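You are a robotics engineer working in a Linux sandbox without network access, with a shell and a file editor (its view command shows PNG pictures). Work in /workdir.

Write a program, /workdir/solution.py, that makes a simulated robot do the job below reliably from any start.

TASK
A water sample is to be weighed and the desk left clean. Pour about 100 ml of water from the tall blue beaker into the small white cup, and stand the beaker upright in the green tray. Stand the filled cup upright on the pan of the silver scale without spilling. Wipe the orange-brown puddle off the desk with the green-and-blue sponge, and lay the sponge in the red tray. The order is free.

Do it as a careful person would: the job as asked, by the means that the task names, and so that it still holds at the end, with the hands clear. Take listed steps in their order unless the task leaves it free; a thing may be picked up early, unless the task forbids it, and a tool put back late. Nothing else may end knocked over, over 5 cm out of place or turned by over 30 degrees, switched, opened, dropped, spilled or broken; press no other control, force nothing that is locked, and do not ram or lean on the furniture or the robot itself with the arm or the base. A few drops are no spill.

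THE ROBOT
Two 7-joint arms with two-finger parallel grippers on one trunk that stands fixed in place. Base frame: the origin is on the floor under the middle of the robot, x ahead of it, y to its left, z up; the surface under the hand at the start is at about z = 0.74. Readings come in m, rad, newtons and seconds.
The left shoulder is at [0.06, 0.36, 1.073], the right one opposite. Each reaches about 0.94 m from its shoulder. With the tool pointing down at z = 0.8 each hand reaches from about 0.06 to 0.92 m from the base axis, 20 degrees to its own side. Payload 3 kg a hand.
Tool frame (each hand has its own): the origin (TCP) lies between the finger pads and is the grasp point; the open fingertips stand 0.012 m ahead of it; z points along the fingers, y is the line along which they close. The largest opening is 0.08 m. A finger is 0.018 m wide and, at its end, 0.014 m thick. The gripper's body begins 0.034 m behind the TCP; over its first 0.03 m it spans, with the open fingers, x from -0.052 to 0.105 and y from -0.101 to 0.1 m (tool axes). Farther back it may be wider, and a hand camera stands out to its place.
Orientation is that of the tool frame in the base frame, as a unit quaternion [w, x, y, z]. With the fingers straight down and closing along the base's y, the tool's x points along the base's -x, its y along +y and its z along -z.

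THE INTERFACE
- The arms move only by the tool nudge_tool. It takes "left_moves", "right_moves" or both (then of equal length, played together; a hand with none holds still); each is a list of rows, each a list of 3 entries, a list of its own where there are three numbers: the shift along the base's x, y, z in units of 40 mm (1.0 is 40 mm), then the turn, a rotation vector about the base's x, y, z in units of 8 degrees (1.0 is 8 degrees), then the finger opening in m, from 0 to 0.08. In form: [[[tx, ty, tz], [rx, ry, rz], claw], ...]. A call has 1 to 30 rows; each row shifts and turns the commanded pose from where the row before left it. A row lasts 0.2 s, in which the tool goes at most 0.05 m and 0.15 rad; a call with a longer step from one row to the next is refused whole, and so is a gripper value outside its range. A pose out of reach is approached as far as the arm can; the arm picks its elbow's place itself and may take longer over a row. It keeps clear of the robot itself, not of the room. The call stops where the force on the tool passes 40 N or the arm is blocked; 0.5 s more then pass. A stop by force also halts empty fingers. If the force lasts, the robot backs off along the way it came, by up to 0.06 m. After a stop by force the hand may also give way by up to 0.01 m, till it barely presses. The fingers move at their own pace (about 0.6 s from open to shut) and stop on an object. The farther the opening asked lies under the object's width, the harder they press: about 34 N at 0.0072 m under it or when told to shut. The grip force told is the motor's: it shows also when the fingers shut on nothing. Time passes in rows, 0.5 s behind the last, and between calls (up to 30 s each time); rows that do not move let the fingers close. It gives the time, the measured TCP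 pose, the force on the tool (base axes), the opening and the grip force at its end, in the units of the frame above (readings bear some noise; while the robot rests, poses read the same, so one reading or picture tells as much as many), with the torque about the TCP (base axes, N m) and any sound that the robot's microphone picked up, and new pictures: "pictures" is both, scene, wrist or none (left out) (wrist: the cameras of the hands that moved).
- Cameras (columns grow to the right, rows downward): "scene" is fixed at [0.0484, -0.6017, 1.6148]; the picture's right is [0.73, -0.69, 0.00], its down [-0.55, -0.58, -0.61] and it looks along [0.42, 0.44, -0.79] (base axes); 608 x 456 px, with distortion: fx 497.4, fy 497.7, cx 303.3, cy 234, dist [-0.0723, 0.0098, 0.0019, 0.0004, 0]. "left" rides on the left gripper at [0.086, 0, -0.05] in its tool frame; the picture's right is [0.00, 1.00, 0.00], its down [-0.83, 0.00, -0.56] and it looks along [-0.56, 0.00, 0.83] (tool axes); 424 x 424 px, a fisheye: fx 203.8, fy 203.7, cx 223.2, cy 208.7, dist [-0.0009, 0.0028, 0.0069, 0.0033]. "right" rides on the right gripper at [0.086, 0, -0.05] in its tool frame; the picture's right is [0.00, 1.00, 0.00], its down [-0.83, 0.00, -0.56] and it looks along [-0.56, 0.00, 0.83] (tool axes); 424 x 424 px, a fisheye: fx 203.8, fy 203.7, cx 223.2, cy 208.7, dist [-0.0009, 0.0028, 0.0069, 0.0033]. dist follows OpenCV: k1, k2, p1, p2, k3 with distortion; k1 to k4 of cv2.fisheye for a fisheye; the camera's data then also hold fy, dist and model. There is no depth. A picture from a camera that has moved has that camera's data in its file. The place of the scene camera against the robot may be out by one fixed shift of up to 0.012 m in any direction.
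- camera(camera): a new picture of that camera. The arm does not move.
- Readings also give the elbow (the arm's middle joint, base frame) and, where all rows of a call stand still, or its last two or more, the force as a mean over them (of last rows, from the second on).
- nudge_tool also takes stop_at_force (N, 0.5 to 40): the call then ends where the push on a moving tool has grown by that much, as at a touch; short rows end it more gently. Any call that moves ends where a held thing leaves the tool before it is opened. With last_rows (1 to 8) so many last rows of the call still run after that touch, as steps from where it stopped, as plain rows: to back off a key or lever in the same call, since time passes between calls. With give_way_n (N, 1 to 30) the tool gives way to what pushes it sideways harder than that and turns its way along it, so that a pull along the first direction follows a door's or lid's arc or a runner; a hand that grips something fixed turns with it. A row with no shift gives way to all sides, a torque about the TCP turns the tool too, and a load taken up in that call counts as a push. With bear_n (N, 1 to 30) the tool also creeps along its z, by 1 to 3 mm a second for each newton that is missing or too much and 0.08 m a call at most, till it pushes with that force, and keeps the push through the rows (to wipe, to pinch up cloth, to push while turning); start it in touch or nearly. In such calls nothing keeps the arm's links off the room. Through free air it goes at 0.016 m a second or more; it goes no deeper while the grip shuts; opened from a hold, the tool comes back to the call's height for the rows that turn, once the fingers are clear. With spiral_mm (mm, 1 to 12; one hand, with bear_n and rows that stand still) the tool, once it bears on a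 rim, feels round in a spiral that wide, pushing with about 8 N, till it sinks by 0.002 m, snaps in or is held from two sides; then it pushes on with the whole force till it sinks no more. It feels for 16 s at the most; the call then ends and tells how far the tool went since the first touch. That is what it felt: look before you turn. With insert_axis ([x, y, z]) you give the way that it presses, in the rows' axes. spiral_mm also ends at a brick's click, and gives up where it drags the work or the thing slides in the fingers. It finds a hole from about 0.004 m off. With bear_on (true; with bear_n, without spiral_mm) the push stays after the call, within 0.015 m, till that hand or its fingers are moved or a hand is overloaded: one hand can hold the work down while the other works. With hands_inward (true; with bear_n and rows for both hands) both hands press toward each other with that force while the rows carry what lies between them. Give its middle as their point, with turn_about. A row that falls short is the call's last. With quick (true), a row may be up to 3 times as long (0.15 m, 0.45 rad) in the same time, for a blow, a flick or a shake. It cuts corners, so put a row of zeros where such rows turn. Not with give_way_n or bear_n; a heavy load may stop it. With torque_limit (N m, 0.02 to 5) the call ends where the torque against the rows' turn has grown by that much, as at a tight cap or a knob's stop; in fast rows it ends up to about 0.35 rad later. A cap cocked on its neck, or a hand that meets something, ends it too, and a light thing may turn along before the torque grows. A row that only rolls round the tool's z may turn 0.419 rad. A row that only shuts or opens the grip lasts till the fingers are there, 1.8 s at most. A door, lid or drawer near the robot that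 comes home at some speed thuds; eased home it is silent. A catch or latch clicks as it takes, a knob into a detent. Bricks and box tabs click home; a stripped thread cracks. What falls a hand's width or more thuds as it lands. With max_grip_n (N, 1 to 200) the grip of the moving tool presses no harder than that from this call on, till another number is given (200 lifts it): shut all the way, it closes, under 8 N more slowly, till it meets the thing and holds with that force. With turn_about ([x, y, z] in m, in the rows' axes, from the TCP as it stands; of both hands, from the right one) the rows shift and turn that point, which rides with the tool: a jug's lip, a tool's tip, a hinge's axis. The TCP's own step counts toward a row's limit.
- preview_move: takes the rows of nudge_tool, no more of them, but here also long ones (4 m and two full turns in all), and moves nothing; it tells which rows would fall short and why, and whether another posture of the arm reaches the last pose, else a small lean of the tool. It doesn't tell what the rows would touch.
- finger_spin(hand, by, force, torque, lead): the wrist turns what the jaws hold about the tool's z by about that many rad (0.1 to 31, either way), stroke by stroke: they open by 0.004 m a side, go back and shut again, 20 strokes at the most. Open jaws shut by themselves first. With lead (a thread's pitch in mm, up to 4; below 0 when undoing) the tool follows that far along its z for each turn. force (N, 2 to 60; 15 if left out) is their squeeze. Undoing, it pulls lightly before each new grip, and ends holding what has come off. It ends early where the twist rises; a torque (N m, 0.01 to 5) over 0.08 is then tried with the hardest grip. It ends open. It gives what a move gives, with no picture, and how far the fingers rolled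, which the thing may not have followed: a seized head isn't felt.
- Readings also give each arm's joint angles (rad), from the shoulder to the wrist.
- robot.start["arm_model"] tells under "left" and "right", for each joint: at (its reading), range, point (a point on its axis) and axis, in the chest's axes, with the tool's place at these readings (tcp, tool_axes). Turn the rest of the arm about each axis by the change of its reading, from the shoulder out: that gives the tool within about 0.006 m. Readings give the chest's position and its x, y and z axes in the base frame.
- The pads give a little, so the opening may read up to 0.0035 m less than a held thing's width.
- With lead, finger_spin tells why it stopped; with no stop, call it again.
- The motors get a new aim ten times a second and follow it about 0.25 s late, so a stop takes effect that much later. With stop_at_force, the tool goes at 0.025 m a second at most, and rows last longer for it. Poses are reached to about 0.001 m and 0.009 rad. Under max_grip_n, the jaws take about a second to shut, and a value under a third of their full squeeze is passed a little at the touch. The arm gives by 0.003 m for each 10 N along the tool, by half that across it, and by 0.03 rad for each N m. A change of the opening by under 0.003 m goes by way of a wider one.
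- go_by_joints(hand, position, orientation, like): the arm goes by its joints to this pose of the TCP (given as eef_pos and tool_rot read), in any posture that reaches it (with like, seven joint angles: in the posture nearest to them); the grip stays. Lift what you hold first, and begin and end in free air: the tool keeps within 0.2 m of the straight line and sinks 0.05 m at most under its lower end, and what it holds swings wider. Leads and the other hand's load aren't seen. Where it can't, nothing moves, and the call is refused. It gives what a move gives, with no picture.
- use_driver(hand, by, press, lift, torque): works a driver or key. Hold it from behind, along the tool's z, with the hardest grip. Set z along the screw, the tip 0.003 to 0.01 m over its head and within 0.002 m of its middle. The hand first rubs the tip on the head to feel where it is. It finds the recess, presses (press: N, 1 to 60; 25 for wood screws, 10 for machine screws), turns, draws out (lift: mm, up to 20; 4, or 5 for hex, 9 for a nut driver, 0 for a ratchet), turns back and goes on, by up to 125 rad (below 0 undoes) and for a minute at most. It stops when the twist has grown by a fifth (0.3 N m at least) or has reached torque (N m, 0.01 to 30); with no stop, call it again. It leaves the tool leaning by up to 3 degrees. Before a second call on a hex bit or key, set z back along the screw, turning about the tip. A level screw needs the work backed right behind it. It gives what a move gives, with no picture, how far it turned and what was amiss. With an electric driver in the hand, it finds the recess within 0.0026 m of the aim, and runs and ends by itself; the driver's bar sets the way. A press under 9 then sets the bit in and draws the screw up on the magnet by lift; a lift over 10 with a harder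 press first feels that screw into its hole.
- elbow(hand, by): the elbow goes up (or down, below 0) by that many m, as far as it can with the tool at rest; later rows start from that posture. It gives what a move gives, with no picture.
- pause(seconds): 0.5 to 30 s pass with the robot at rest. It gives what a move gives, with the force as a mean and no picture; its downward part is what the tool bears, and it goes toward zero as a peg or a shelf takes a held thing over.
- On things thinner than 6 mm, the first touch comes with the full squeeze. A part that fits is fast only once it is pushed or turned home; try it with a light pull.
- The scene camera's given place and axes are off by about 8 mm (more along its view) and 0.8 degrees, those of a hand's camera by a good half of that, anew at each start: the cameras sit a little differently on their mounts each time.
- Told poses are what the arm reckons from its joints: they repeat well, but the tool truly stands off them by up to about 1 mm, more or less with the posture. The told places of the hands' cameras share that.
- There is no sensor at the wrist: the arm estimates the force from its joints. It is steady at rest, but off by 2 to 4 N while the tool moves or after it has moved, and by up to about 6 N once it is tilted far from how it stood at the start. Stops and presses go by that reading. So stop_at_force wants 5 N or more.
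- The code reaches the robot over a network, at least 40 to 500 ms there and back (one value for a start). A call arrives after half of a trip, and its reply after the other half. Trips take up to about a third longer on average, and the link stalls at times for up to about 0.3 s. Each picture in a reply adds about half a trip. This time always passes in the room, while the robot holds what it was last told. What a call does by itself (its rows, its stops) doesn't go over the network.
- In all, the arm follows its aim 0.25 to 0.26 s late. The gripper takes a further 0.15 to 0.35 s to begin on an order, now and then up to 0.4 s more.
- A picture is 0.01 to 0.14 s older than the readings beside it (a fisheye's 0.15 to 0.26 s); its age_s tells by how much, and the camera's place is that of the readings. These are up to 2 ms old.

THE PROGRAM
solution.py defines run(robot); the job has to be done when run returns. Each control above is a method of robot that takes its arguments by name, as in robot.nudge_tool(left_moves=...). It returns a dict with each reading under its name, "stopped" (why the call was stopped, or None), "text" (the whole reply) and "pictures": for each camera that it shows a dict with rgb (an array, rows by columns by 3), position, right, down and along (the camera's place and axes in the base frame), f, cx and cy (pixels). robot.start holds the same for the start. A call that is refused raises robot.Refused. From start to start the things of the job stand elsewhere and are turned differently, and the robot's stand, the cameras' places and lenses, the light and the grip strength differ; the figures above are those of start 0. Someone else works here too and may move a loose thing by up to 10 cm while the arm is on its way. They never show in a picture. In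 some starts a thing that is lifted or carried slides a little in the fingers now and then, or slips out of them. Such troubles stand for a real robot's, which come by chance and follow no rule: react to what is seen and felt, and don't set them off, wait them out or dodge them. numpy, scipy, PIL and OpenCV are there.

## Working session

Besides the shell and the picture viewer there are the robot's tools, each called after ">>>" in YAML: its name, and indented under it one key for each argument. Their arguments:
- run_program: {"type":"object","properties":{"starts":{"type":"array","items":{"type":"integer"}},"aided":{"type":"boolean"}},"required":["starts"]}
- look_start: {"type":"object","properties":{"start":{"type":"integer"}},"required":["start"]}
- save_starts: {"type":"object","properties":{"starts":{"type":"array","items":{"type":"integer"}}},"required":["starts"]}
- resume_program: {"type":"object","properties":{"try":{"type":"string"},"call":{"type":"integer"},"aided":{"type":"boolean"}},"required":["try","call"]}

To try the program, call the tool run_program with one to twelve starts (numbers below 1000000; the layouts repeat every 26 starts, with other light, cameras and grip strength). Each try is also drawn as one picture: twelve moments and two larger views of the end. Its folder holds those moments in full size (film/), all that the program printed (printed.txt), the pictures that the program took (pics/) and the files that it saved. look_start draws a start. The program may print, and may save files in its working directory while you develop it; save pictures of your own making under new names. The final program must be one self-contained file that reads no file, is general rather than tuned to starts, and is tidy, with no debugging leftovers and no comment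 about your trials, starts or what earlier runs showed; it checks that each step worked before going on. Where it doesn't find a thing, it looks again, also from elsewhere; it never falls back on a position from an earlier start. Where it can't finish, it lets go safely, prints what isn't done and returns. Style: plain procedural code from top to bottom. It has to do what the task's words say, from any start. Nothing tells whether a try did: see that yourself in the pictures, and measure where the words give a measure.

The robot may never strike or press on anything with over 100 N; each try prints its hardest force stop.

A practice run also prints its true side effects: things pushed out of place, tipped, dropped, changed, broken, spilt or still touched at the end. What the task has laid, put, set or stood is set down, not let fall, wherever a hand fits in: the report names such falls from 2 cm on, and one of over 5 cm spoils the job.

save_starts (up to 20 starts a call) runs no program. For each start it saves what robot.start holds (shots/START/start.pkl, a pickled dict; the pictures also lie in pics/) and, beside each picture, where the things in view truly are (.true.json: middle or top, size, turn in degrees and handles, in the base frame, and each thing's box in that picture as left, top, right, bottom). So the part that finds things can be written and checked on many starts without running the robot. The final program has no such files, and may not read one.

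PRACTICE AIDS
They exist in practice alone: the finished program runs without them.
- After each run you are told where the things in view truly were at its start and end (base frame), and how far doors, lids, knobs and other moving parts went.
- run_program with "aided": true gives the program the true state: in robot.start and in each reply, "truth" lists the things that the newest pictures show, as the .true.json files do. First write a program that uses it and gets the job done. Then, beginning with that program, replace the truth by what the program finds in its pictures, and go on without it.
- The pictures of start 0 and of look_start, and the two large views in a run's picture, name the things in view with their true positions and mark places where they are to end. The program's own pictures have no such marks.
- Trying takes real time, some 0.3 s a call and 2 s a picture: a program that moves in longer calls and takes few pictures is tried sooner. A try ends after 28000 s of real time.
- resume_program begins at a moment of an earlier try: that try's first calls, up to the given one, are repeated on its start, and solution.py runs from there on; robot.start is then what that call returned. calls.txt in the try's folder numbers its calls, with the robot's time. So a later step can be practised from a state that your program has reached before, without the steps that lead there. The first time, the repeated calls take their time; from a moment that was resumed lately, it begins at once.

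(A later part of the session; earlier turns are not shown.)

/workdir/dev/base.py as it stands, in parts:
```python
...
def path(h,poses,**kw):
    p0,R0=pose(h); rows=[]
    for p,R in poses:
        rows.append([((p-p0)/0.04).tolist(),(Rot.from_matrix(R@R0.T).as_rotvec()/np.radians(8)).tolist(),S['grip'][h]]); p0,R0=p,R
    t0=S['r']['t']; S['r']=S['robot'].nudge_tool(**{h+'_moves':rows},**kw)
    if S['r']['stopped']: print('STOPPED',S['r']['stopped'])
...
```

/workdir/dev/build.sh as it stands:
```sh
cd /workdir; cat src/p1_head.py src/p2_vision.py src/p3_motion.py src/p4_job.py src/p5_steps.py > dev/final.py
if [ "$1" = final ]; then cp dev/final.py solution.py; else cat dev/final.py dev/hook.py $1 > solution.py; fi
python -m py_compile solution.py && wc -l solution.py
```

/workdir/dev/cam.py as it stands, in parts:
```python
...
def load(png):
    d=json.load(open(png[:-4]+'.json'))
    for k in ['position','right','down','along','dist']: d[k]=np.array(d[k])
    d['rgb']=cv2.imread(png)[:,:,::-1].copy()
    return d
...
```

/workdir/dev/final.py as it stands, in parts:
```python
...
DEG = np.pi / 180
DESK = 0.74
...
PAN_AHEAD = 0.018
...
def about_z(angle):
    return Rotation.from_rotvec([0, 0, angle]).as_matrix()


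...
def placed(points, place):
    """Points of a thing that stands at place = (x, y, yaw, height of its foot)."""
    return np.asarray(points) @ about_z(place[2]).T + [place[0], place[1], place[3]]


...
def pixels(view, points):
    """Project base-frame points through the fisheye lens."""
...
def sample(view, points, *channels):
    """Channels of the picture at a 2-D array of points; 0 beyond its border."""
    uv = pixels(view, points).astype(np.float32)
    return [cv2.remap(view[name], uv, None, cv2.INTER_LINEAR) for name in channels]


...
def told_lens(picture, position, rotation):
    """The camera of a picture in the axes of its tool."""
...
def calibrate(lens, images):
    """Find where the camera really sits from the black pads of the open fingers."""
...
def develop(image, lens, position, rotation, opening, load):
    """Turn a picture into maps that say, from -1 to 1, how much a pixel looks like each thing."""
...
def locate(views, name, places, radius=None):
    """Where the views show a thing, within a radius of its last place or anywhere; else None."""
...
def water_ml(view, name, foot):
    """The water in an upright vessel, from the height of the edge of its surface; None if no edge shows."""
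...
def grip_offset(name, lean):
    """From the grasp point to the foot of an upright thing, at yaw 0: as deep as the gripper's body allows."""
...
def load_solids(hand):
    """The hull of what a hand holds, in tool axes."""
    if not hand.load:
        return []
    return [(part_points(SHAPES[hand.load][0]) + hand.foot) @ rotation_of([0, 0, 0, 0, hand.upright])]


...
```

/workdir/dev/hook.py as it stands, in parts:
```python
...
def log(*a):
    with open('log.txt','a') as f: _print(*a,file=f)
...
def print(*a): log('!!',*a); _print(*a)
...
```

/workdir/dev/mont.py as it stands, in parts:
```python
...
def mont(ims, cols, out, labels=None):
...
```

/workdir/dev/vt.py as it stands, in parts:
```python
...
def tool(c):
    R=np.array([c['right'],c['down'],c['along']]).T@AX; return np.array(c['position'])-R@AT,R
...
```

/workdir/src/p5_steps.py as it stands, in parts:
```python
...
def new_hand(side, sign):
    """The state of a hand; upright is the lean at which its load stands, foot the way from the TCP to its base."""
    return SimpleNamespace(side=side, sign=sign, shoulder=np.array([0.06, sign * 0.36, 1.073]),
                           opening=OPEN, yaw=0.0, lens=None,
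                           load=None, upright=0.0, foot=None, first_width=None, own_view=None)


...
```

View /workdir/dev/v.png

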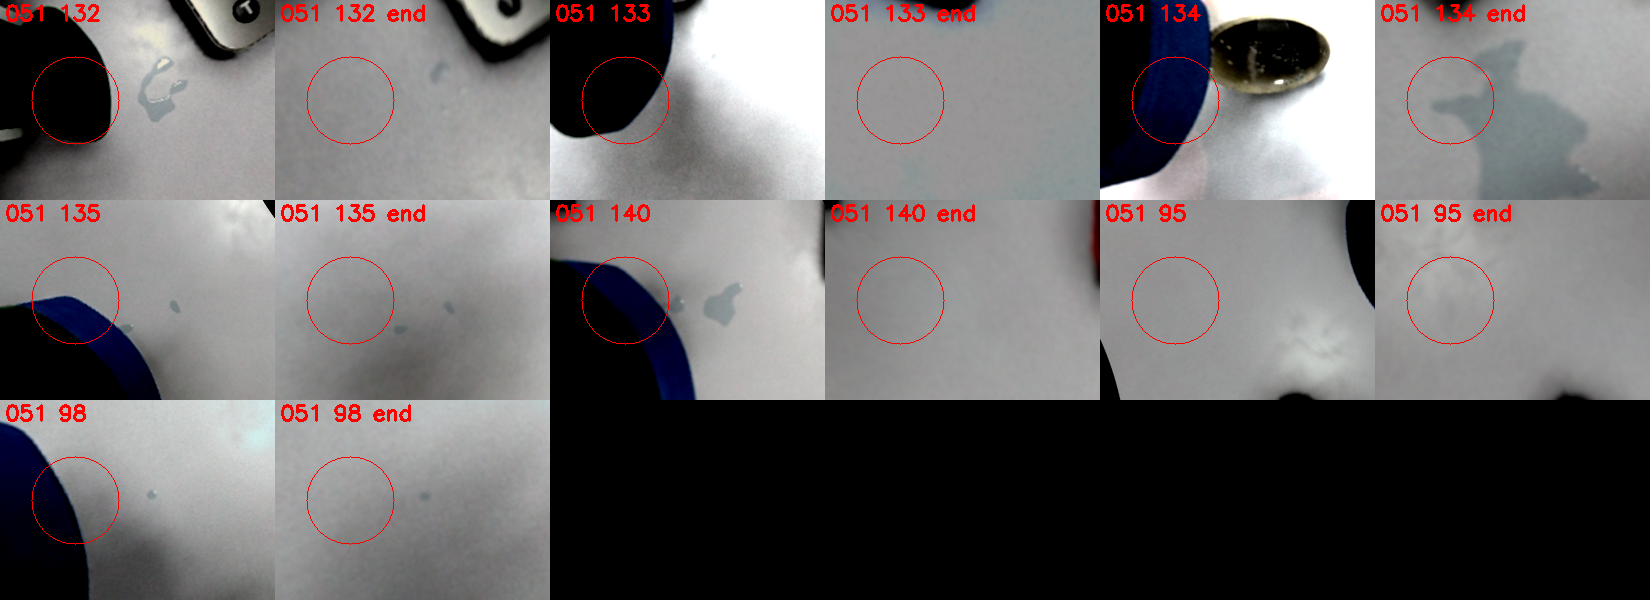

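```bash
cd /workdir; cat > dev/wrongseat.py <<'E'

_sv2=seat_vessel; _cnt={}
def seat_vessel(hand,position,axes):
    _sv2(hand,position,axes); _cnt[hand.load]=_cnt.get(hand.load,0)+1
    if _cnt[hand.load]<=2: hand.foot=hand.foot-[0,0,0.03]; log('    WRONG SEAT')
E
sh dev/build.sh dev/wrongseat.py
```

```text
1335 solution.py
```

>>> run_program:
  starts: [134,135]
  aided: true

```text
start 134: the program ran to its end; ended at 573 s after 361 calls; force stops 0; side effects: none; picture: runs/052_start134/film.png
truly, at the start (base frame, m): blue beaker middle [0.401, -0.18, 0.8], turned -75.0 degrees; small white cup middle [0.543, -0.088, 0.779], turned -107.0 degrees; green pass tray middle [0.539, -0.41, 0.752], turned 145.0 degrees; kitchen scale pan top [0.663, 0.17, 0.758], turned -90.0 degrees; sponge middle [0.421, 0.078, 0.756]; red rework tray middle [0.745, -0.06, 0.752], turned 90.0 degrees; small monitor middle [0.755, -0.404, 0.932], turned 90.0 degrees; kitchen scale middle [0.645, 0.17, 0.749], turned -90.0 degrees; kitchen scale tare button middle [0.559, 0.115, 0.759], slid to -0.0 (shut 0.0, open 0.002)
truly, at the end (base frame, m): blue beaker middle [0.539, -0.408, 0.804], turned -79.0 degrees; small white cup middle [0.662, 0.17, 0.797], turned -70.0 degrees; green pass tray middle [0.539, -0.41, 0.752], turned 145.0 degrees; kitchen scale pan top [0.663, 0.17, 0.758], turned -90.0 degrees; sponge middle [0.744, -0.029, 0.76]; red rework tray middle [0.745, -0.06, 0.752], turned 90.0 degrees; small monitor middle [0.755, -0.404, 0.932], turned 90.0 degrees
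truly, parts that move: kitchen scale tare button slides from 0 (shut) to 2 (open) mm: -0 at the start, -0 to -0 on the way, -0 at the end
Trying to pour the sample: the beaker slid in the right hand
Trying to pour the sample: the beaker slid in the right hand
Trying to pour the sample: the cup slid in the left hand
Trying to pour the sample: the beaker slipped out of the right hand
Done.

start 135: the program ran to its end; ended at 401 s after 244 calls; force stops 0; side effects: none; picture: runs/052_start135/film.png
truly, at the start (base frame, m): blue beaker middle [0.575, -0.23, 0.8], turned 37.0 degrees; small white cup middle [0.398, -0.139, 0.779], turned 81.0 degrees; green pass tray middle [0.402, -0.331, 0.752], turned -168.0 degrees; kitchen scale pan top [0.619, 0.22, 0.758], turned -90.0 degrees; sponge middle [0.52, 0.001, 0.756]; red rework tray middle [0.701, -0.01, 0.752], turned 90.0 degrees; small monitor middle [0.711, -0.354, 0.932], turned 90.0 degrees; kitchen scale tare button middle [0.515, 0.165, 0.759], slid to -0.0 (shut 0.0, open 0.002); kitchen scale middle [0.601, 0.22, 0.749], turned -90.0 degrees
truly, at the end (base frame, m): blue beaker middle [0.404, -0.331, 0.804], turned -18.0 degrees; small white cup middle [0.616, 0.22, 0.797], turned 78.0 degrees; green pass tray middle [0.402, -0.331, 0.752], turned -168.0 degrees; kitchen scale pan top [0.619, 0.22, 0.758], turned -90.0 degrees; sponge middle [0.699, 0.021, 0.76]; red rework tray middle [0.701, -0.01, 0.752], turned 90.0 degrees; small monitor middle [0.711, -0.354, 0.932], turned 90.0 degrees
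truly, parts that move: kitchen scale tare button slides from 0 (shut) to 2 (open) mm: -0 at the start, -0 to -0 on the way, -0 at the end
Trying to pour the sample: the beaker slid in the right hand
Trying to stand the filled cup on the scale: the cup slid in the left hand
Done.
```

```bash
cd /workdir; grep -h "WRONG\|check_grip\|!!\|ML" runs/052_*/log.txt | cut -c1-200
```

```text
    WRONG SEAT
    ML v9 beaker 225
    WRONG SEAT
  t60 pour_sample>bring_to_cup>arrive>travel>carry>check_grip>set_down>touch_down {'stop_at_force': 5} stop=stopped in row 17 (right hand) z=0.8437 F=[3.1, 1.2, 1.9] w=0.0635 
!! Trying to pour the sample: the beaker slid in the right hand
  t128 pour_sample>bring_to_cup>arrive>travel>carry>check_grip>set_down>touch_down {'stop_at_force': 5} stop=stopped in row 6 (right hand): z=0.8535 F=[0.0, 1.5, -2.0] w=0.0642 
  t129 pour_sample>bring_to_cup>arrive>travel>carry>check_grip>set_down>touch_down {'stop_at_force': 7} stop=stopped in row 3 (right hand): z=0.8535 F=[1.0, 1.8, -0.5] w=0.0642 
  t130 pour_sample>bring_to_cup>arrive>travel>carry>check_grip>set_down>touch_down {'stop_at_force': 9} stop=stopped in row 3 (right hand): z=0.8535 F=[-0.7, 1.2, -0.5] w=0.0642 
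!! Trying to pour the sample: the beaker slid in the right hand
    WRONG SEAT
    WRONG SEAT
  t202 pour_sample>make_room_to_pour>put_on_desk>travel>carry>check_grip>set_down>touch_down {'stop_at_force': 5} stop=stopped in row 18 (left hand): z=0.7946 F=[1.0, 1.4, 0.4] w=0.0676 
!! Trying to pour the sample: the cup slid in the left hand
!! Trying to pour the sample: the beaker slipped out of the right hand
    ML v55 cup None
    ML v55 beaker 154
    ML v57 cup 37
    ML v57 beaker 125
    ML v59 cup 97
    ML v59 beaker 60
    ML v67 cup 102
!! Done.
    WRONG SEAT
    ML v9 beaker 222
    WRONG SEAT
  t63 pour_sample>bring_to_cup>arrive>travel>carry>check_grip>set_down>touch_down {'stop_at_force': 5} stop=stopped in row 16 (right hand) z=0.843 F=[-0.3, 1.0, 0.2] w=0.0637 
!! Trying to pour the sample: the beaker slid in the right hand
    ML v22 cup 43
    ML v22 beaker 118
    ML v24 cup 99
    ML v24 beaker 61
    WRONG SEAT
    WRONG SEAT
  t212 stow>put_away>arrive>travel>carry>check_grip>set_down>touch_down {'stop_at_force': 5} stop=stopped in row 18 (left hand): z=0.7951 F=[0.5, 0.3, -1.4] w=0.0676 
!! Trying to stand the filled cup on the scale: the cup slid in the left hand
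    ML v42 cup 98
!! Done.
```

```bash
cd /workdir; sh dev/build.sh final; python dev/lint.py; grep -c "truth\|pickle" solution.py; ls runs/045_start312/pics | head -80 | tr '\n' ' '; cat runs/045_start312/pics/$(ls runs/045_start312/pics | grep json | tail -1)
```

```text
1268 solution.py
unused local likely_places {'score'}
unused {'run'}
blank runs []
0
000_left.json 000_left.png 000_right.json 000_right.png 000_scene.json 000_scene.png 011_left.json 011_left.png 014_left.json 014_left.png 018_left.json 018_left.png 024_right.json 024_right.png 028_right.json 028_right.png 031_right.json 031_right.png 039_right.json 039_right.png 041_right.json 041_right.png 047_right.json 047_right.png 053_right.json 053_right.png 056_right.json 056_right.png 062_right.json 062_right.png 065_right.json 065_right.png 071_right.json 071_right.png 074_right.json 074_right.png 080_right.json 080_right.png 086_left.json 086_left.png 089_left.json 089_left.png 098_left.json 098_left.png 101_left.json 101_left.png 107_left.json 107_left.png 113_left.json 113_left.png 117_left.json 117_left.png 119_left.json 119_left.png 140_left.json 140_left.png 143_left.json 143_left.png 149_left.json 149_left.png 161_left.json 161_left.png 164_left.json 164_left.png 168_left.json 168_left.png 173_right.json 173_right.png 176_right.json 176_right.png 180_right.json 180_right.png {"position": [0.368, -0.1411, 1.0775], "right": [-0.0035, 1.0, 0.0018], "down": [0.875, 0.0021, 0.4842], "along": [0.4841, 0.0033, -0.875], "f": 203.8, "cx": 223.2, "cy": 208.7, "fy": 203.7, "dist": [-0.0009, 0.0028, 0.0069, 0.0033], "model": "fisheye", "age_s": 0.248}
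```

>>> run_program:
  starts: [324,325,326,327,328,329,330,331,332,333,334,335]

```text
start 324: the program ran to its end; ended at 239 s after 162 calls; force stops 0; side effects: none; picture: runs/053_start324/film.png
truly, at the start (base frame, m): blue beaker middle [0.663, -0.148, 0.8], turned -168.0 degrees; small white cup middle [0.55, 0.177, 0.779], turned 166.0 degrees; green pass tray middle [0.387, -0.455, 0.752], turned 125.0 degrees; kitchen scale pan top [0.759, 0.22, 0.758], turned -90.0 degrees; sponge middle [0.398, 0.237, 0.756]; red rework tray middle [0.841, -0.01, 0.752], turned 90.0 degrees; small monitor middle [0.85, -0.354, 0.932], turned 90.0 degrees; kitchen scale tare button middle [0.655, 0.165, 0.759], slid to -0.0 (shut 0.0, open 0.002); kitchen scale middle [0.741, 0.22, 0.749], turned -90.0 degrees
truly, at the end (base frame, m): blue beaker middle [0.384, -0.455, 0.804], turned -155.0 degrees; small white cup middle [0.758, 0.218, 0.797], turned 160.0 degrees; green pass tray middle [0.387, -0.455, 0.752], turned 125.0 degrees; kitchen scale pan top [0.759, 0.22, 0.758], turned -90.0 degrees; sponge middle [0.839, 0.025, 0.76]; red rework tray middle [0.841, -0.01, 0.752], turned 90.0 degrees
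truly, parts that move: kitchen scale tare button slides from 0 (shut) to 2 (open) mm: -0 at the start, -0 to -0 on the way, -0 at the end
Done.

start 325: the program ran to its end; ended at 223 s after 151 calls; force stops 0; side effects: none; picture: runs/053_start325/film.png
truly, at the start (base frame, m): blue beaker middle [0.358, -0.088, 0.8], turned -91.0 degrees; small white cup middle [0.58, 0.091, 0.779], turned 100.0 degrees; green pass tray middle [0.463, -0.455, 0.752], turned -106.0 degrees; kitchen scale pan top [0.673, 0.27, 0.758], turned -90.0 degrees; sponge middle [0.422, 0.36, 0.756]; red rework tray middle [0.755, 0.04, 0.752], turned 90.0 degrees; small monitor middle [0.764, -0.304, 0.932], turned 90.0 degrees; kitchen scale tare button middle [0.569, 0.215, 0.759], slid to -0.0 (shut 0.0, open 0.002); kitchen scale middle [0.655, 0.27, 0.749], turned -90.0 degrees
truly, at the end (base frame, m): blue beaker middle [0.463, -0.451, 0.804], turned 4.0 degrees; small white cup middle [0.673, 0.269, 0.797], turned 104.0 degrees; green pass tray middle [0.463, -0.455, 0.752], turned -106.0 degrees; kitchen scale pan top [0.673, 0.27, 0.758], turned -90.0 degrees; sponge middle [0.756, 0.07, 0.76]; red rework tray middle [0.755, 0.04, 0.752], turned 90.0 degrees
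truly, parts that move: kitchen scale tare button slides from 0 (shut) to 2 (open) mm: -0 at the start, -0 to -0 on the way, -0 at the end
Done.

start 326: the program ran to its end; ended at 230 s after 147 calls; force stops 0; side effects: none; picture: runs/053_start326/film.png
truly, at the start (base frame, m): blue beaker middle [0.582, -0.311, 0.8], turned -106.0 degrees; small white cup middle [0.484, -0.043, 0.779], turned -165.0 degrees; green pass tray middle [0.357, -0.378, 0.752], turned -19.0 degrees; kitchen scale pan top [0.685, 0.22, 0.758], turned -90.0 degrees; sponge middle [0.426, 0.255, 0.756]; red rework tray middle [0.767, -0.01, 0.752], turned 90.0 degrees; small monitor middle [0.776, -0.354, 0.932], turned 90.0 degrees; kitchen scale tare button middle [0.581, 0.165, 0.759], slid to -0.0 (shut 0.0, open 0.002); kitchen scale middle [0.667, 0.22, 0.749], turned -90.0 degrees
truly, at the end (base frame, m): blue beaker middle [0.359, -0.377, 0.804], turned -135.0 degrees; small white cup middle [0.685, 0.219, 0.797], turned -164.0 degrees; green pass tray middle [0.357, -0.378, 0.752], turned -19.0 degrees; kitchen scale pan top [0.685, 0.22, 0.758], turned -90.0 degrees; sponge middle [0.768, 0.02, 0.76]; red rework tray middle [0.767, -0.009, 0.752], turned 90.0 degrees
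truly, parts that move: kitchen scale tare button slides from 0 (shut) to 2 (open) mm: -0 at the start, -0 to -0 on the way, -0 at the end
Done.

start 327: the program ran to its end; ended at 250 s after 147 calls; force stops 0; side effects: none; picture: runs/053_start327/film.png
truly, at the start (base frame, m): blue beaker middle [0.566, -0.192, 0.8], turned 90.0 degrees; small white cup middle [0.517, -0.063, 0.779], turned -131.0 degrees; green pass tray middle [0.514, -0.337, 0.752], turned 14.0 degrees; kitchen scale pan top [0.65, 0.22, 0.758], turned -90.0 degrees; sponge middle [0.414, 0.247, 0.756]; red rework tray middle [0.732, -0.01, 0.752], turned 90.0 degrees; small monitor middle [0.741, -0.354, 0.932], turned 90.0 degrees; kitchen scale middle [0.632, 0.22, 0.749], turned -90.0 degrees; kitchen scale tare button middle [0.546, 0.165, 0.759], slid to -0.0 (shut 0.0, open 0.002)
truly, at the end (base frame, m): blue beaker middle [0.514, -0.337, 0.804], turned 149.0 degrees; small white cup middle [0.647, 0.22, 0.797], turned -131.0 degrees; green pass tray middle [0.514, -0.337, 0.752], turned 14.0 degrees; kitchen scale pan top [0.65, 0.22, 0.758], turned -90.0 degrees; sponge middle [0.731, 0.022, 0.76]; red rework tray middle [0.732, -0.01, 0.752], turned 90.0 degrees; small monitor middle [0.741, -0.354, 0.932], turned 90.0 degrees
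truly, parts that move: kitchen scale tare button slides from 0 (shut) to 2 (open) mm: -0 at the start, -0 to -0 on the way, -0 at the end
Done.

start 328: the program ran to its end; ended at 275 s after 151 calls; force stops 0; side effects: none; picture: runs/053_start328/film.png
truly, at the start (base frame, m): blue beaker middle [0.621, -0.288, 0.8], turned -106.0 degrees; small white cup middle [0.573, -0.072, 0.779], turned -65.0 degrees; green pass tray middle [0.419, -0.276, 0.752], turned -30.0 degrees; kitchen scale pan top [0.731, 0.27, 0.758], turned -90.0 degrees; sponge middle [0.354, 0.195, 0.756]; red rework tray middle [0.813, 0.04, 0.752], turned 90.0 degrees; small monitor middle [0.822, -0.304, 0.932], turned 90.0 degrees; kitchen scale tare button middle [0.627, 0.215, 0.759], slid to -0.0 (shut 0.0, open 0.002); kitchen scale middle [0.713, 0.27, 0.749], turned -90.0 degrees
truly, at the end (base frame, m): blue beaker middle [0.417, -0.275, 0.804], turned -85.0 degrees; small white cup middle [0.729, 0.269, 0.797], turned -63.0 degrees; green pass tray middle [0.419, -0.276, 0.752], turned -30.0 degrees; kitchen scale pan top [0.731, 0.27, 0.758], turned -90.0 degrees; sponge middle [0.812, 0.072, 0.76]; red rework tray middle [0.813, 0.04, 0.752], turned 90.0 degrees
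truly, parts that move: kitchen scale tare button slides from 0 (shut) to 2 (open) mm: -0 at the start, -0 to -0 on the way, -0 at the end
Done.

start 329: the program ran to its end; ended at 248 s after 158 calls; force stops 0; side effects: none; picture: runs/053_start329/film.png
truly, at the start (base frame, m): blue beaker middle [0.523, 0.006, 0.8], turned 178.0 degrees; small white cup middle [0.497, 0.178, 0.779], turned 62.0 degrees; green pass tray middle [0.64, -0.301, 0.752], turned 81.0 degrees; kitchen scale pan top [0.738, 0.27, 0.758], turned -90.0 degrees; sponge middle [0.333, 0.386, 0.756]; red rework tray middle [0.82, 0.04, 0.752], turned 90.0 degrees; small monitor middle [0.83, -0.304, 0.932], turned 90.0 degrees; kitchen scale tare button middle [0.634, 0.215, 0.759], slid to -0.0 (shut 0.0, open 0.002); kitchen scale middle [0.72, 0.27, 0.749], turned -90.0 degrees
truly, at the end (base frame, m): blue beaker middle [0.633, -0.346, 0.804], turned 125.0 degrees; small white cup middle [0.737, 0.269, 0.797], turned 62.0 degrees; green pass tray middle [0.64, -0.301, 0.752], turned 81.0 degrees; kitchen scale pan top [0.738, 0.27, 0.758], turned -90.0 degrees; sponge middle [0.817, 0.073, 0.76]; red rework tray middle [0.82, 0.04, 0.752], turned 90.0 degrees
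truly, parts that move: kitchen scale tare button slides from 0 (shut) to 2 (open) mm: -0 at the start, -0 to -0 on the way, -0 at the end
Done.

start 330: the program ran to its end; ended at 260 s after 154 calls; force stops 0; side effects: none; picture: runs/053_start330/film.png
truly, at the start (base frame, m): blue beaker middle [0.65, -0.362, 0.8], turned -83.0 degrees; small white cup middle [0.511, -0.098, 0.779], turned 64.0 degrees; green pass tray middle [0.35, -0.216, 0.752], turned 94.0 degrees; kitchen scale pan top [0.696, 0.17, 0.758], turned -90.0 degrees; sponge middle [0.355, 0.238, 0.756]; red rework tray middle [0.778, -0.06, 0.752], turned 90.0 degrees; small monitor middle [0.787, -0.404, 0.932], turned 90.0 degrees; kitchen scale middle [0.678, 0.17, 0.749], turned -90.0 degrees; kitchen scale tare button middle [0.592, 0.115, 0.759], slid to -0.0 (shut 0.0, open 0.002)
truly, at the end (base frame, m): blue beaker middle [0.351, -0.214, 0.804], turned -117.0 degrees; small white cup middle [0.694, 0.171, 0.797], turned 62.0 degrees; green pass tray middle [0.35, -0.216, 0.752], turned 94.0 degrees; kitchen scale pan top [0.696, 0.17, 0.758], turned -90.0 degrees; sponge middle [0.777, -0.026, 0.76]; red rework tray middle [0.778, -0.06, 0.752], turned 90.0 degrees
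truly, parts that move: kitchen scale tare button slides from 0 (shut) to 2 (open) mm: -0 at the start, -0 to -0 on the way, -0 at the end
Done.

start 331: the program ran to its end; ended at 330 s after 200 calls; force stops 0; side effects: none; picture: runs/053_start331/film.png
truly, at the start (base frame, m): blue beaker middle [0.551, -0.061, 0.8], turned -97.0 degrees; small white cup middle [0.608, 0.067, 0.779], turned 72.0 degrees; green pass tray middle [0.618, -0.412, 0.752], turned 122.0 degrees; kitchen scale pan top [0.738, 0.27, 0.758], turned -90.0 degrees; sponge middle [0.398, 0.21, 0.756]; red rework tray middle [0.783, 0.053, 0.752], turned -171.0 degrees; small monitor middle [0.829, -0.304, 0.932], turned 90.0 degrees; kitchen scale tare button middle [0.634, 0.215, 0.759], slid to -0.0 (shut 0.0, open 0.002)
truly, at the end (base frame, m): blue beaker middle [0.618, -0.412, 0.804], turned -177.0 degrees; small white cup middle [0.736, 0.268, 0.797], turned 77.0 degrees; green pass tray middle [0.618, -0.412, 0.752], turned 122.0 degrees; kitchen scale pan top [0.738, 0.27, 0.758], turned -90.0 degrees; sponge middle [0.753, 0.047, 0.76]; red rework tray middle [0.783, 0.053, 0.752], turned -171.0 degrees
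truly, parts that move: kitchen scale tare button slides from 0 (shut) to 2 (open) mm: -0 at the start, -0 to -0 on the way, -0 at the end
Trying to pour the sample: the beaker is not held well enough for pouring
Trying to stand the beaker down: the beaker slid in the right hand
Done.

start 332: the program ran to its end; ended at 316 s after 192 calls; force stops 0; side effects: none; picture: runs/053_start332/film.png
truly, at the start (base frame, m): blue beaker middle [0.688, -0.143, 0.8], turned 113.0 degrees; small white cup middle [0.469, -0.104, 0.779], turned -100.0 degrees; green pass tray middle [0.459, -0.42, 0.752], turned 113.0 degrees; kitchen scale pan top [0.755, 0.22, 0.758], turned -90.0 degrees; sponge middle [0.452, 0.136, 0.756]; red rework tray middle [0.77, 0.005, 0.752], turned -3.0 degrees; kitchen scale tare button middle [0.651, 0.165, 0.759], slid to -0.0 (shut 0.0, open 0.002); kitchen scale middle [0.737, 0.22, 0.749], turned -90.0 degrees; small monitor middle [0.846, -0.354, 0.932], turned 90.0 degrees
truly, at the end (base frame, m): blue beaker middle [0.46, -0.422, 0.804], turned 83.0 degrees; small white cup middle [0.753, 0.22, 0.797], turned -111.0 degrees; green pass tray middle [0.459, -0.42, 0.752], turned 113.0 degrees; kitchen scale pan top [0.755, 0.22, 0.758], turned -90.0 degrees; sponge middle [0.74, 0.004, 0.76]; red rework tray middle [0.77, 0.005, 0.752], turned -3.0 degrees
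truly, parts that move: kitchen scale tare button slides from 0 (shut) to 2 (open) mm: -0 at the start, -0 to -0 on the way, -0 at the end
Trying to stand the filled cup on the scale: the cup slid in the left hand
Done.

start 333: the program ran to its end; ended at 265 s after 148 calls; force stops 0; side effects: none; picture: runs/053_start333/film.png
truly, at the start (base frame, m): blue beaker middle [0.607, -0.266, 0.8], turned 153.0 degrees; small white cup middle [0.515, -0.029, 0.779], turned 112.0 degrees; green pass tray middle [0.402, -0.383, 0.752], turned -79.0 degrees; kitchen scale pan top [0.677, 0.27, 0.758], turned -90.0 degrees; sponge middle [0.319, 0.278, 0.756]; red rework tray middle [0.759, 0.04, 0.752], turned 90.0 degrees; small monitor middle [0.768, -0.304, 0.932], turned 90.0 degrees; kitchen scale tare button middle [0.573, 0.215, 0.759], slid to -0.0 (shut 0.0, open 0.002); kitchen scale middle [0.659, 0.27, 0.749], turned -90.0 degrees
truly, at the end (base frame, m): blue beaker middle [0.403, -0.382, 0.804], turned 109.0 degrees; small white cup middle [0.673, 0.27, 0.797], turned 113.0 degrees; green pass tray middle [0.402, -0.383, 0.752], turned -79.0 degrees; kitchen scale pan top [0.677, 0.27, 0.758], turned -90.0 degrees; sponge middle [0.757, 0.074, 0.76]; red rework tray middle [0.759, 0.04, 0.752], turned 90.0 degrees
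truly, parts that move: kitchen scale tare button slides from 0 (shut) to 2 (open) mm: -0 at the start, -0 to -0 on the way, -0 at the end
Done.

start 334: the program ran to its end; ended at 330 s after 203 calls; force stops 0; side effects: none; picture: runs/053_start334/film.png
truly, at the start (base frame, m): blue beaker middle [0.477, -0.163, 0.8], turned -74.0 degrees; small white cup middle [0.585, -0.217, 0.779], turned 160.0 degrees; green pass tray middle [0.563, -0.39, 0.752], turned 169.0 degrees; kitchen scale pan top [0.708, 0.17, 0.758], turned -90.0 degrees; sponge middle [0.509, 0.126, 0.756]; red rework tray middle [0.742, -0.021, 0.752], turned 177.0 degrees; small monitor middle [0.8, -0.404, 0.932], turned 90.0 degrees; kitchen scale middle [0.69, 0.17, 0.749], turned -90.0 degrees; kitchen scale tare button middle [0.604, 0.115, 0.759], slid to -0.0 (shut 0.0, open 0.002)
truly, at the end (base frame, m): blue beaker middle [0.562, -0.39, 0.804], turned 41.0 degrees; small white cup middle [0.705, 0.171, 0.797], turned 162.0 degrees; green pass tray middle [0.563, -0.39, 0.752], turned 169.0 degrees; kitchen scale pan top [0.708, 0.17, 0.758], turned -90.0 degrees; sponge middle [0.711, -0.02, 0.76]; red rework tray middle [0.742, -0.021, 0.752], turned 177.0 degrees
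truly, parts that move: kitchen scale tare button slides from 0 (shut) to 2 (open) mm: -0 at the start, -0 to -0 on the way, -0 at the end
Trying to pour the sample: the beaker slid in the right hand
Done.

start 335: the program ran to its end; ended at 247 s after 149 calls; force stops 0; side effects: none; picture: runs/053_start335/film.png
truly, at the start (base frame, m): blue beaker middle [0.567, -0.054, 0.8], turned 6.0 degrees; small white cup middle [0.46, -0.103, 0.779], turned 56.0 degrees; green pass tray middle [0.513, -0.285, 0.752], turned -162.0 degrees; kitchen scale pan top [0.715, 0.22, 0.758], turned -90.0 degrees; sponge middle [0.325, 0.19, 0.756]; red rework tray middle [0.797, -0.01, 0.752], turned 90.0 degrees; kitchen scale tare button middle [0.611, 0.165, 0.759], slid to -0.0 (shut 0.0, open 0.002); kitchen scale middle [0.697, 0.22, 0.749], turned -90.0 degrees; small monitor middle [0.806, -0.354, 0.932], turned 90.0 degrees
truly, at the end (base frame, m): blue beaker middle [0.513, -0.285, 0.804], turned 134.0 degrees; small white cup middle [0.714, 0.221, 0.797], turned 63.0 degrees; green pass tray middle [0.513, -0.285, 0.752], turned -162.0 degrees; kitchen scale pan top [0.715, 0.22, 0.758], turned -90.0 degrees; sponge middle [0.796, 0.022, 0.76]; red rework tray middle [0.797, -0.01, 0.752], turned 90.0 degrees
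truly, parts that move: kitchen scale tare button slides from 0 (shut) to 2 (open) mm: -0 at the start, -0 to -0 on the way, -0 at the end
Done.
```

```bash
cd /workdir; export PYTHONPATH=dev:$PYTHONPATH; cat > dev/endcheck.py <<'E'
# usage: endcheck.py prefix -> dev/v.png: for each run the scale's display and the desk before/after, from the program's own pictures
from vt import *
import json
def shots(run,side):
    out=[]
    for f in sorted(glob.glob(f'runs/{run}/pics/*_{side}.png'))[1:]:
        c=json.load(open(f[:-3]+'json')); c['rgb']=cv2.imread(f)[:,:,::-1]; out.append(c)
    return out
def views(C,lens): return [dict(develop(c['rgb'],lens,*tool(c),.08,[]),raw=c['rgb'].astype(np.float32)) for c in C]
def rect(v,pts): return sample(v,pts,'raw')[0]
ims=[];lab=[]
for run in sorted(os.path.basename(r) for p in sys.argv[1:] for r in glob.glob(f'runs/{p}*')):
    L=shots(run,'left'); lens=calibrate(told_lens(L[0],*tool(L[0])),[c['rgb'] for c in L[:3]])
    first,last=views(L[:3],lens),views(L[-3:],lens); sc=locate(first,'scale',{})
    g=np.mgrid[-0.066:-0.104:-0.0004,0.042:-0.042:-0.0004].transpose(1,2,0)
    pts=placed(np.dstack([g,np.full(g.shape[:2],.018)]).reshape(-1,3),sc).reshape(*g.shape[:2],3)
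    disp=placed([-.085,0,.018],sc); cands=views(L[-14:],lens)
    def q(v):
        uv=pixels(v,disp); ok=0<uv[0]<423 and 0<uv[1]<423 and v['free'][int(uv[1]),int(uv[0])]>0 and sample(v,pts[25:70,40:170],'mint')[0].mean()>-.3
        return np.linalg.norm(v['eye']-disp)+9*(not ok)
    # only pictures from after the cup was set down
    k=[i for i,c in enumerate(L[-14:]) if np.linalg.norm(tool(c)[0][:2]-placed([PAN_AHEAD,0,0],sc)[:2])<.02 and tool(c)[0][2]>.89]
    cands=cands[k[-1]:] if k else cands[-3:]
    top=np.zeros((95,420,3),np.uint8)
    for j,v in enumerate([min(cands,key=q),last[1]]):
        im=rect(v,pts); top[:,210*j:210*j+210]=np.clip(im/np.percentile(im,90)*230,0,255).astype(np.uint8)[:95,:210,::-1]
    g=np.mgrid[0.68:0.26:-0.002,0.26:-0.16:-0.002].transpose(1,2,0); P=np.dstack([g,np.full(g.shape[:2],DESK)])
    bot=[]
    for v in (first[2],last[2]):
        im=rect(v,P); m=np.median(im,(0,1)); bot.append(np.clip(160+(im/m-1)*220,0,255).astype(np.uint8)[:210,:210,::-1])
    ims.append(np.pad(np.vstack([top,np.hstack(bot)]),((0,6),(0,6),(0,0)))); lab.append(run.split('start')[1])
mont(ims,4,'dev/v.png',lab)
E
python dev/endcheck.py 053
```

```text
(no output)
```

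View /workdir/dev/v.png

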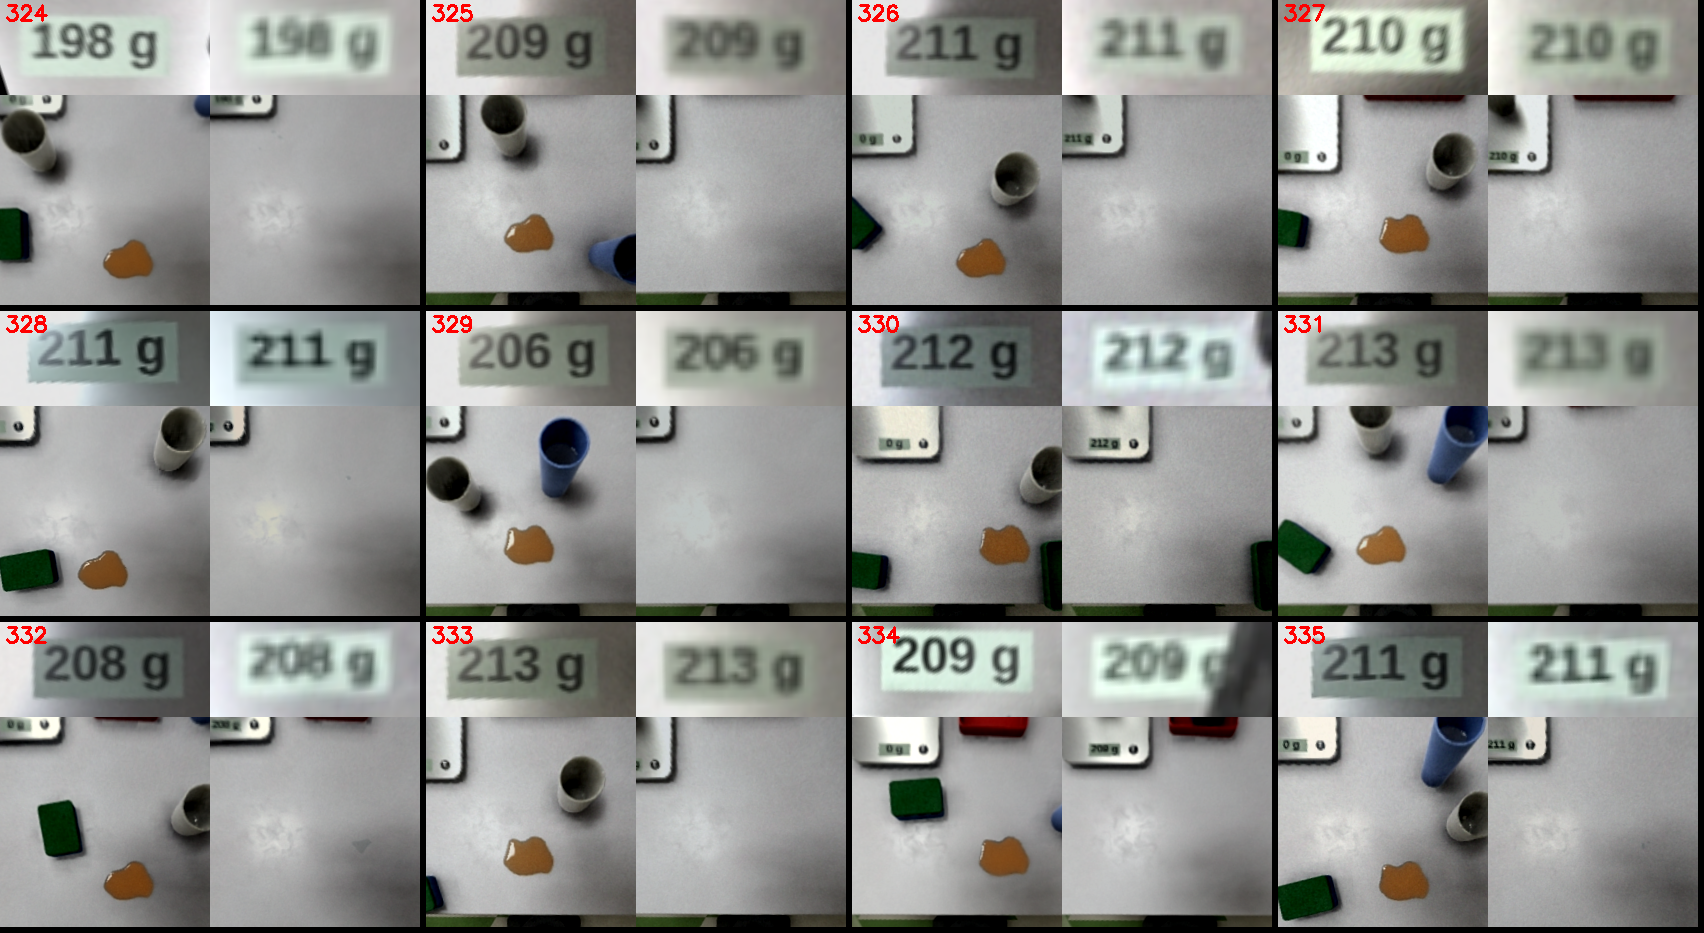

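```bash
cd /workdir; export PYTHONPATH=dev:$PYTHONPATH; sed -n '38,70p' runs/053_start324/calls.txt | cut -c1-150; cat > /tmp/d.py <<'E'
from vt import *
import json
run='053_start324'; F=sorted(glob.glob(f'runs/{run}/pics/*_right.png'))[1:]
C=[dict(json.load(open(f[:-3]+'json')),rgb=cv2.imread(f)[:,:,::-1]) for f in F]
lens=calibrate(told_lens(C[0],*tool(C[0])),[c['rgb'] for c in C[:3]]); ims=[];lab=[]
for f,c in list(zip(F,C))[5:11]:
    p,R=tool(c); h=new_hand('right',-1); h.load='beaker'; h.upright=-35*DEG; h.foot=grip_offset('beaker',h.upright); h.lens=lens
    v=dict(develop(c['rgb'],lens,p,R,.063,load_solids(h)),raw=c['rgb']); h.own_view=dict(v,free=np.ones_like(v['free'])); seat_vessel(h,p,R)
    yaw=np.arctan2(-R[0,1],R[1,1]); lean=np.arctan2(-R[2,0],-R[2,2])
    cup=locate([v],'cup',{'cup':np.array([.55,.177,0,DESK])},.14)
    print(f[-13:],p.round(3),round(yaw/DEG),round((lean-h.upright)/DEG,1),h.foot.round(4),'beaker',water_ml(h.own_view,'beaker',p+about_z(yaw)@h.foot),'cup',None if cup is None else (cup.round(3),water_ml(v,'cup',cup[[0,1,3]])))
    ims.append(c['rgb'][:,:,::-1]); lab.append(f[-13:-10])
mont(ims,3,'dev/v.png',lab)
E
python /tmp/d.py
```

```text
38 48.1 s nudge_tool
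39 48.3 s preview_move
40 51.6 s nudge_tool
41 52.6 s nudge_tool
42 53.4 s nudge_tool
43 54.6 s nudge_tool
44 55.4 s nudge_tool
45 58.7 s nudge_tool
46 59.5 s nudge_tool
47 64.3 s nudge_tool
48 66.7 s nudge_tool
49 66.8 s preview_move
50 67.8 s nudge_tool
51 68.5 s nudge_tool
52 68.8 s preview_move
53 69.6 s nudge_tool
54 70.3 s nudge_tool
55 77.0 s nudge_tool
56 78.5 s nudge_tool
57 79.3 s nudge_tool
58 80.3 s nudge_tool
59 84.0 s nudge_tool
60 85.4 s nudge_tool
61 86.7 s nudge_tool
62 87.5 s nudge_tool
63 87.7 s preview_move
64 90.4 s nudge_tool
65 90.5 s preview_move
66 93.8 s nudge_tool
67 94.6 s nudge_tool
68 95.6 s nudge_tool
69 96.4 s nudge_tool
70 97.2 s nudge_tool
046_right.png [ 0.664 -0.149  0.852] -56 -0.0 [-0.0025  0.0004 -0.1011] beaker 153.9183402435334 cup None
051_right.png [0.635 0.07  0.886] -44 -0.2 [-0.0025  0.0002 -0.1013] beaker 153.9183402435334 cup (array([0.549, 0.178, 0.   , 0.74 ]), None)
053_right.png [0.63  0.104 0.887] -43 0.2 [-0.0024  0.0002 -0.1012] beaker 153.9183402435334 cup (array([0.549, 0.177, 0.   , 0.74 ]), None)
056_right.png [0.587 0.143 0.878] -43 43.6 [-0.0034  0.0003 -0.102 ] beaker None cup (array([0.551, 0.177, 0.   , 0.74 ]), None)
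062_right.png [0.629 0.104 0.888] -43 -0.2 [-0.0034  0.0002 -0.1016] beaker 57.132498516376806 cup (array([0.549, 0.177, 0.   , 0.74 ]), np.float64(90.89495368279708))
066_right.png [0.629 0.104 0.888] -43 -0.0 [-3.400e-03  1.000e-04 -1.017e-01] beaker 58.07927898283615 cup (array([0.549, 0.177, 0.   , 0.74 ]), np.float64(90.89495368279708))
```

View /workdir/dev/v.png

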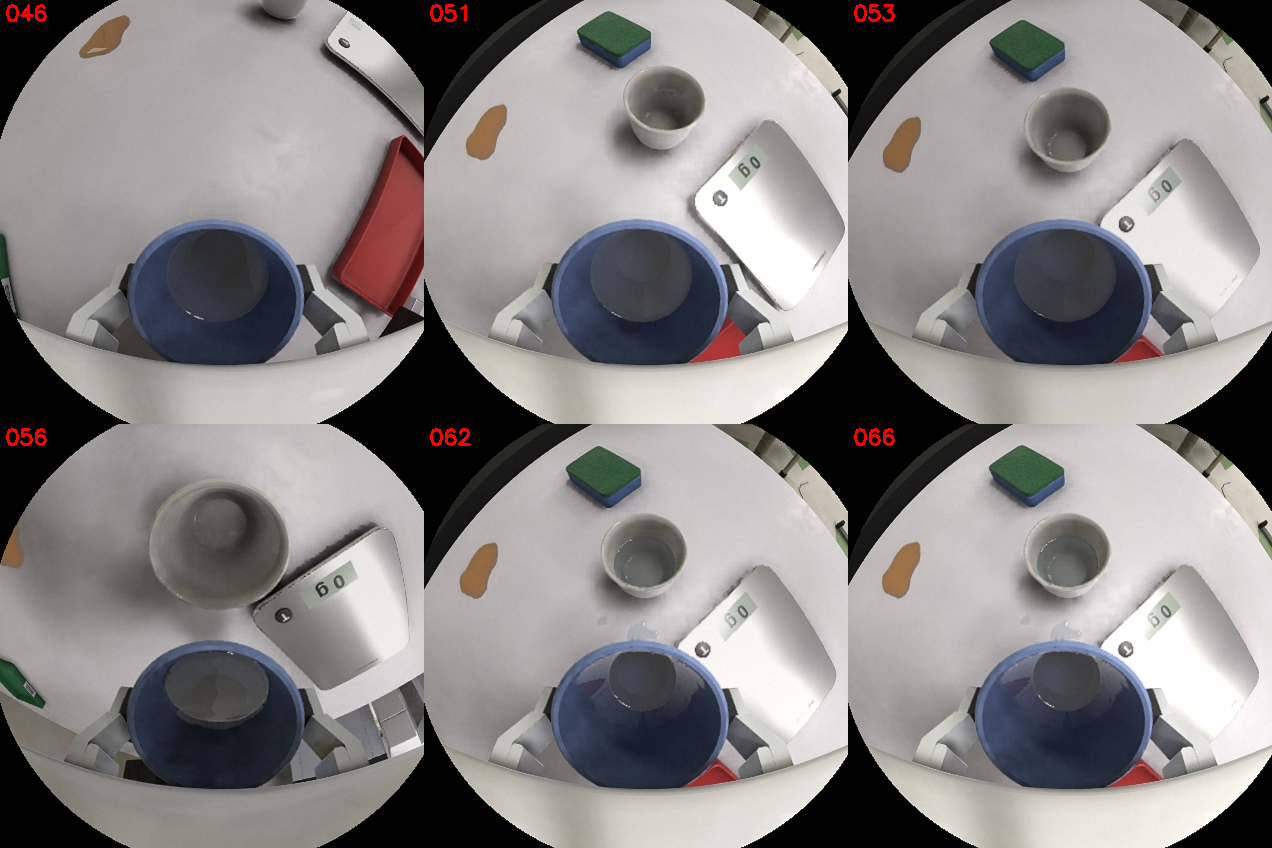

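```bash
cd /workdir; export PYTHONPATH=dev:$PYTHONPATH; cat > /tmp/d.py <<'E'
from vt import *
run='053_start324'; F=sorted(glob.glob(f'runs/{run}/pics/*.png'))
F=[f for f in F if 66<int(os.path.basename(f)[:3])<150]
F=F[:12]
mont([cv2.imread(f) for f in F],4,'dev/v.png',[os.path.basename(f)[:-4] for f in F])
E
python /tmp/d.py; grep -h "ML" runs/05[01]*/log.txt | awk '{printf "%s:%s ", $3,$4} END{print ""}' | sed 's/beaker:1[45]/\n&/g'
```

```text
beaker:155 cup:99 beaker:59 cup:101 
beaker:155 cup:97 beaker:62 cup:97 
beaker:155 cup:99 beaker:57 cup:99 
beaker:154 cup:99 beaker:60 cup:101 
beaker:154 cup:99 beaker:57 cup:98 
beaker:157 cup:99 beaker:62 cup:98 
beaker:155 cup:101 beaker:59 cup:98 
beaker:156 cup:99 beaker:58 cup:95 
beaker:157 cup:89 beaker:64 cup:105 beaker:50 cup:105 
beaker:156 cup:107 beaker:57 cup:102 
beaker:157 cup:98 beaker:62 cup:101 
beaker:155 cup:102 beaker:56 cup:99 
beaker:155 cup:101 beaker:58 cup:101 
beaker:155 cup:101 beaker:58 cup:98 beaker:161 cup:99 beaker:61 
beaker:154 cup:99 beaker:57 cup:101 
beaker:156 cup:98 beaker:59 cup:99 
beaker:153 cup:99 beaker:57 cup:99 
beaker:156 cup:101 beaker:60 cup:104 
```

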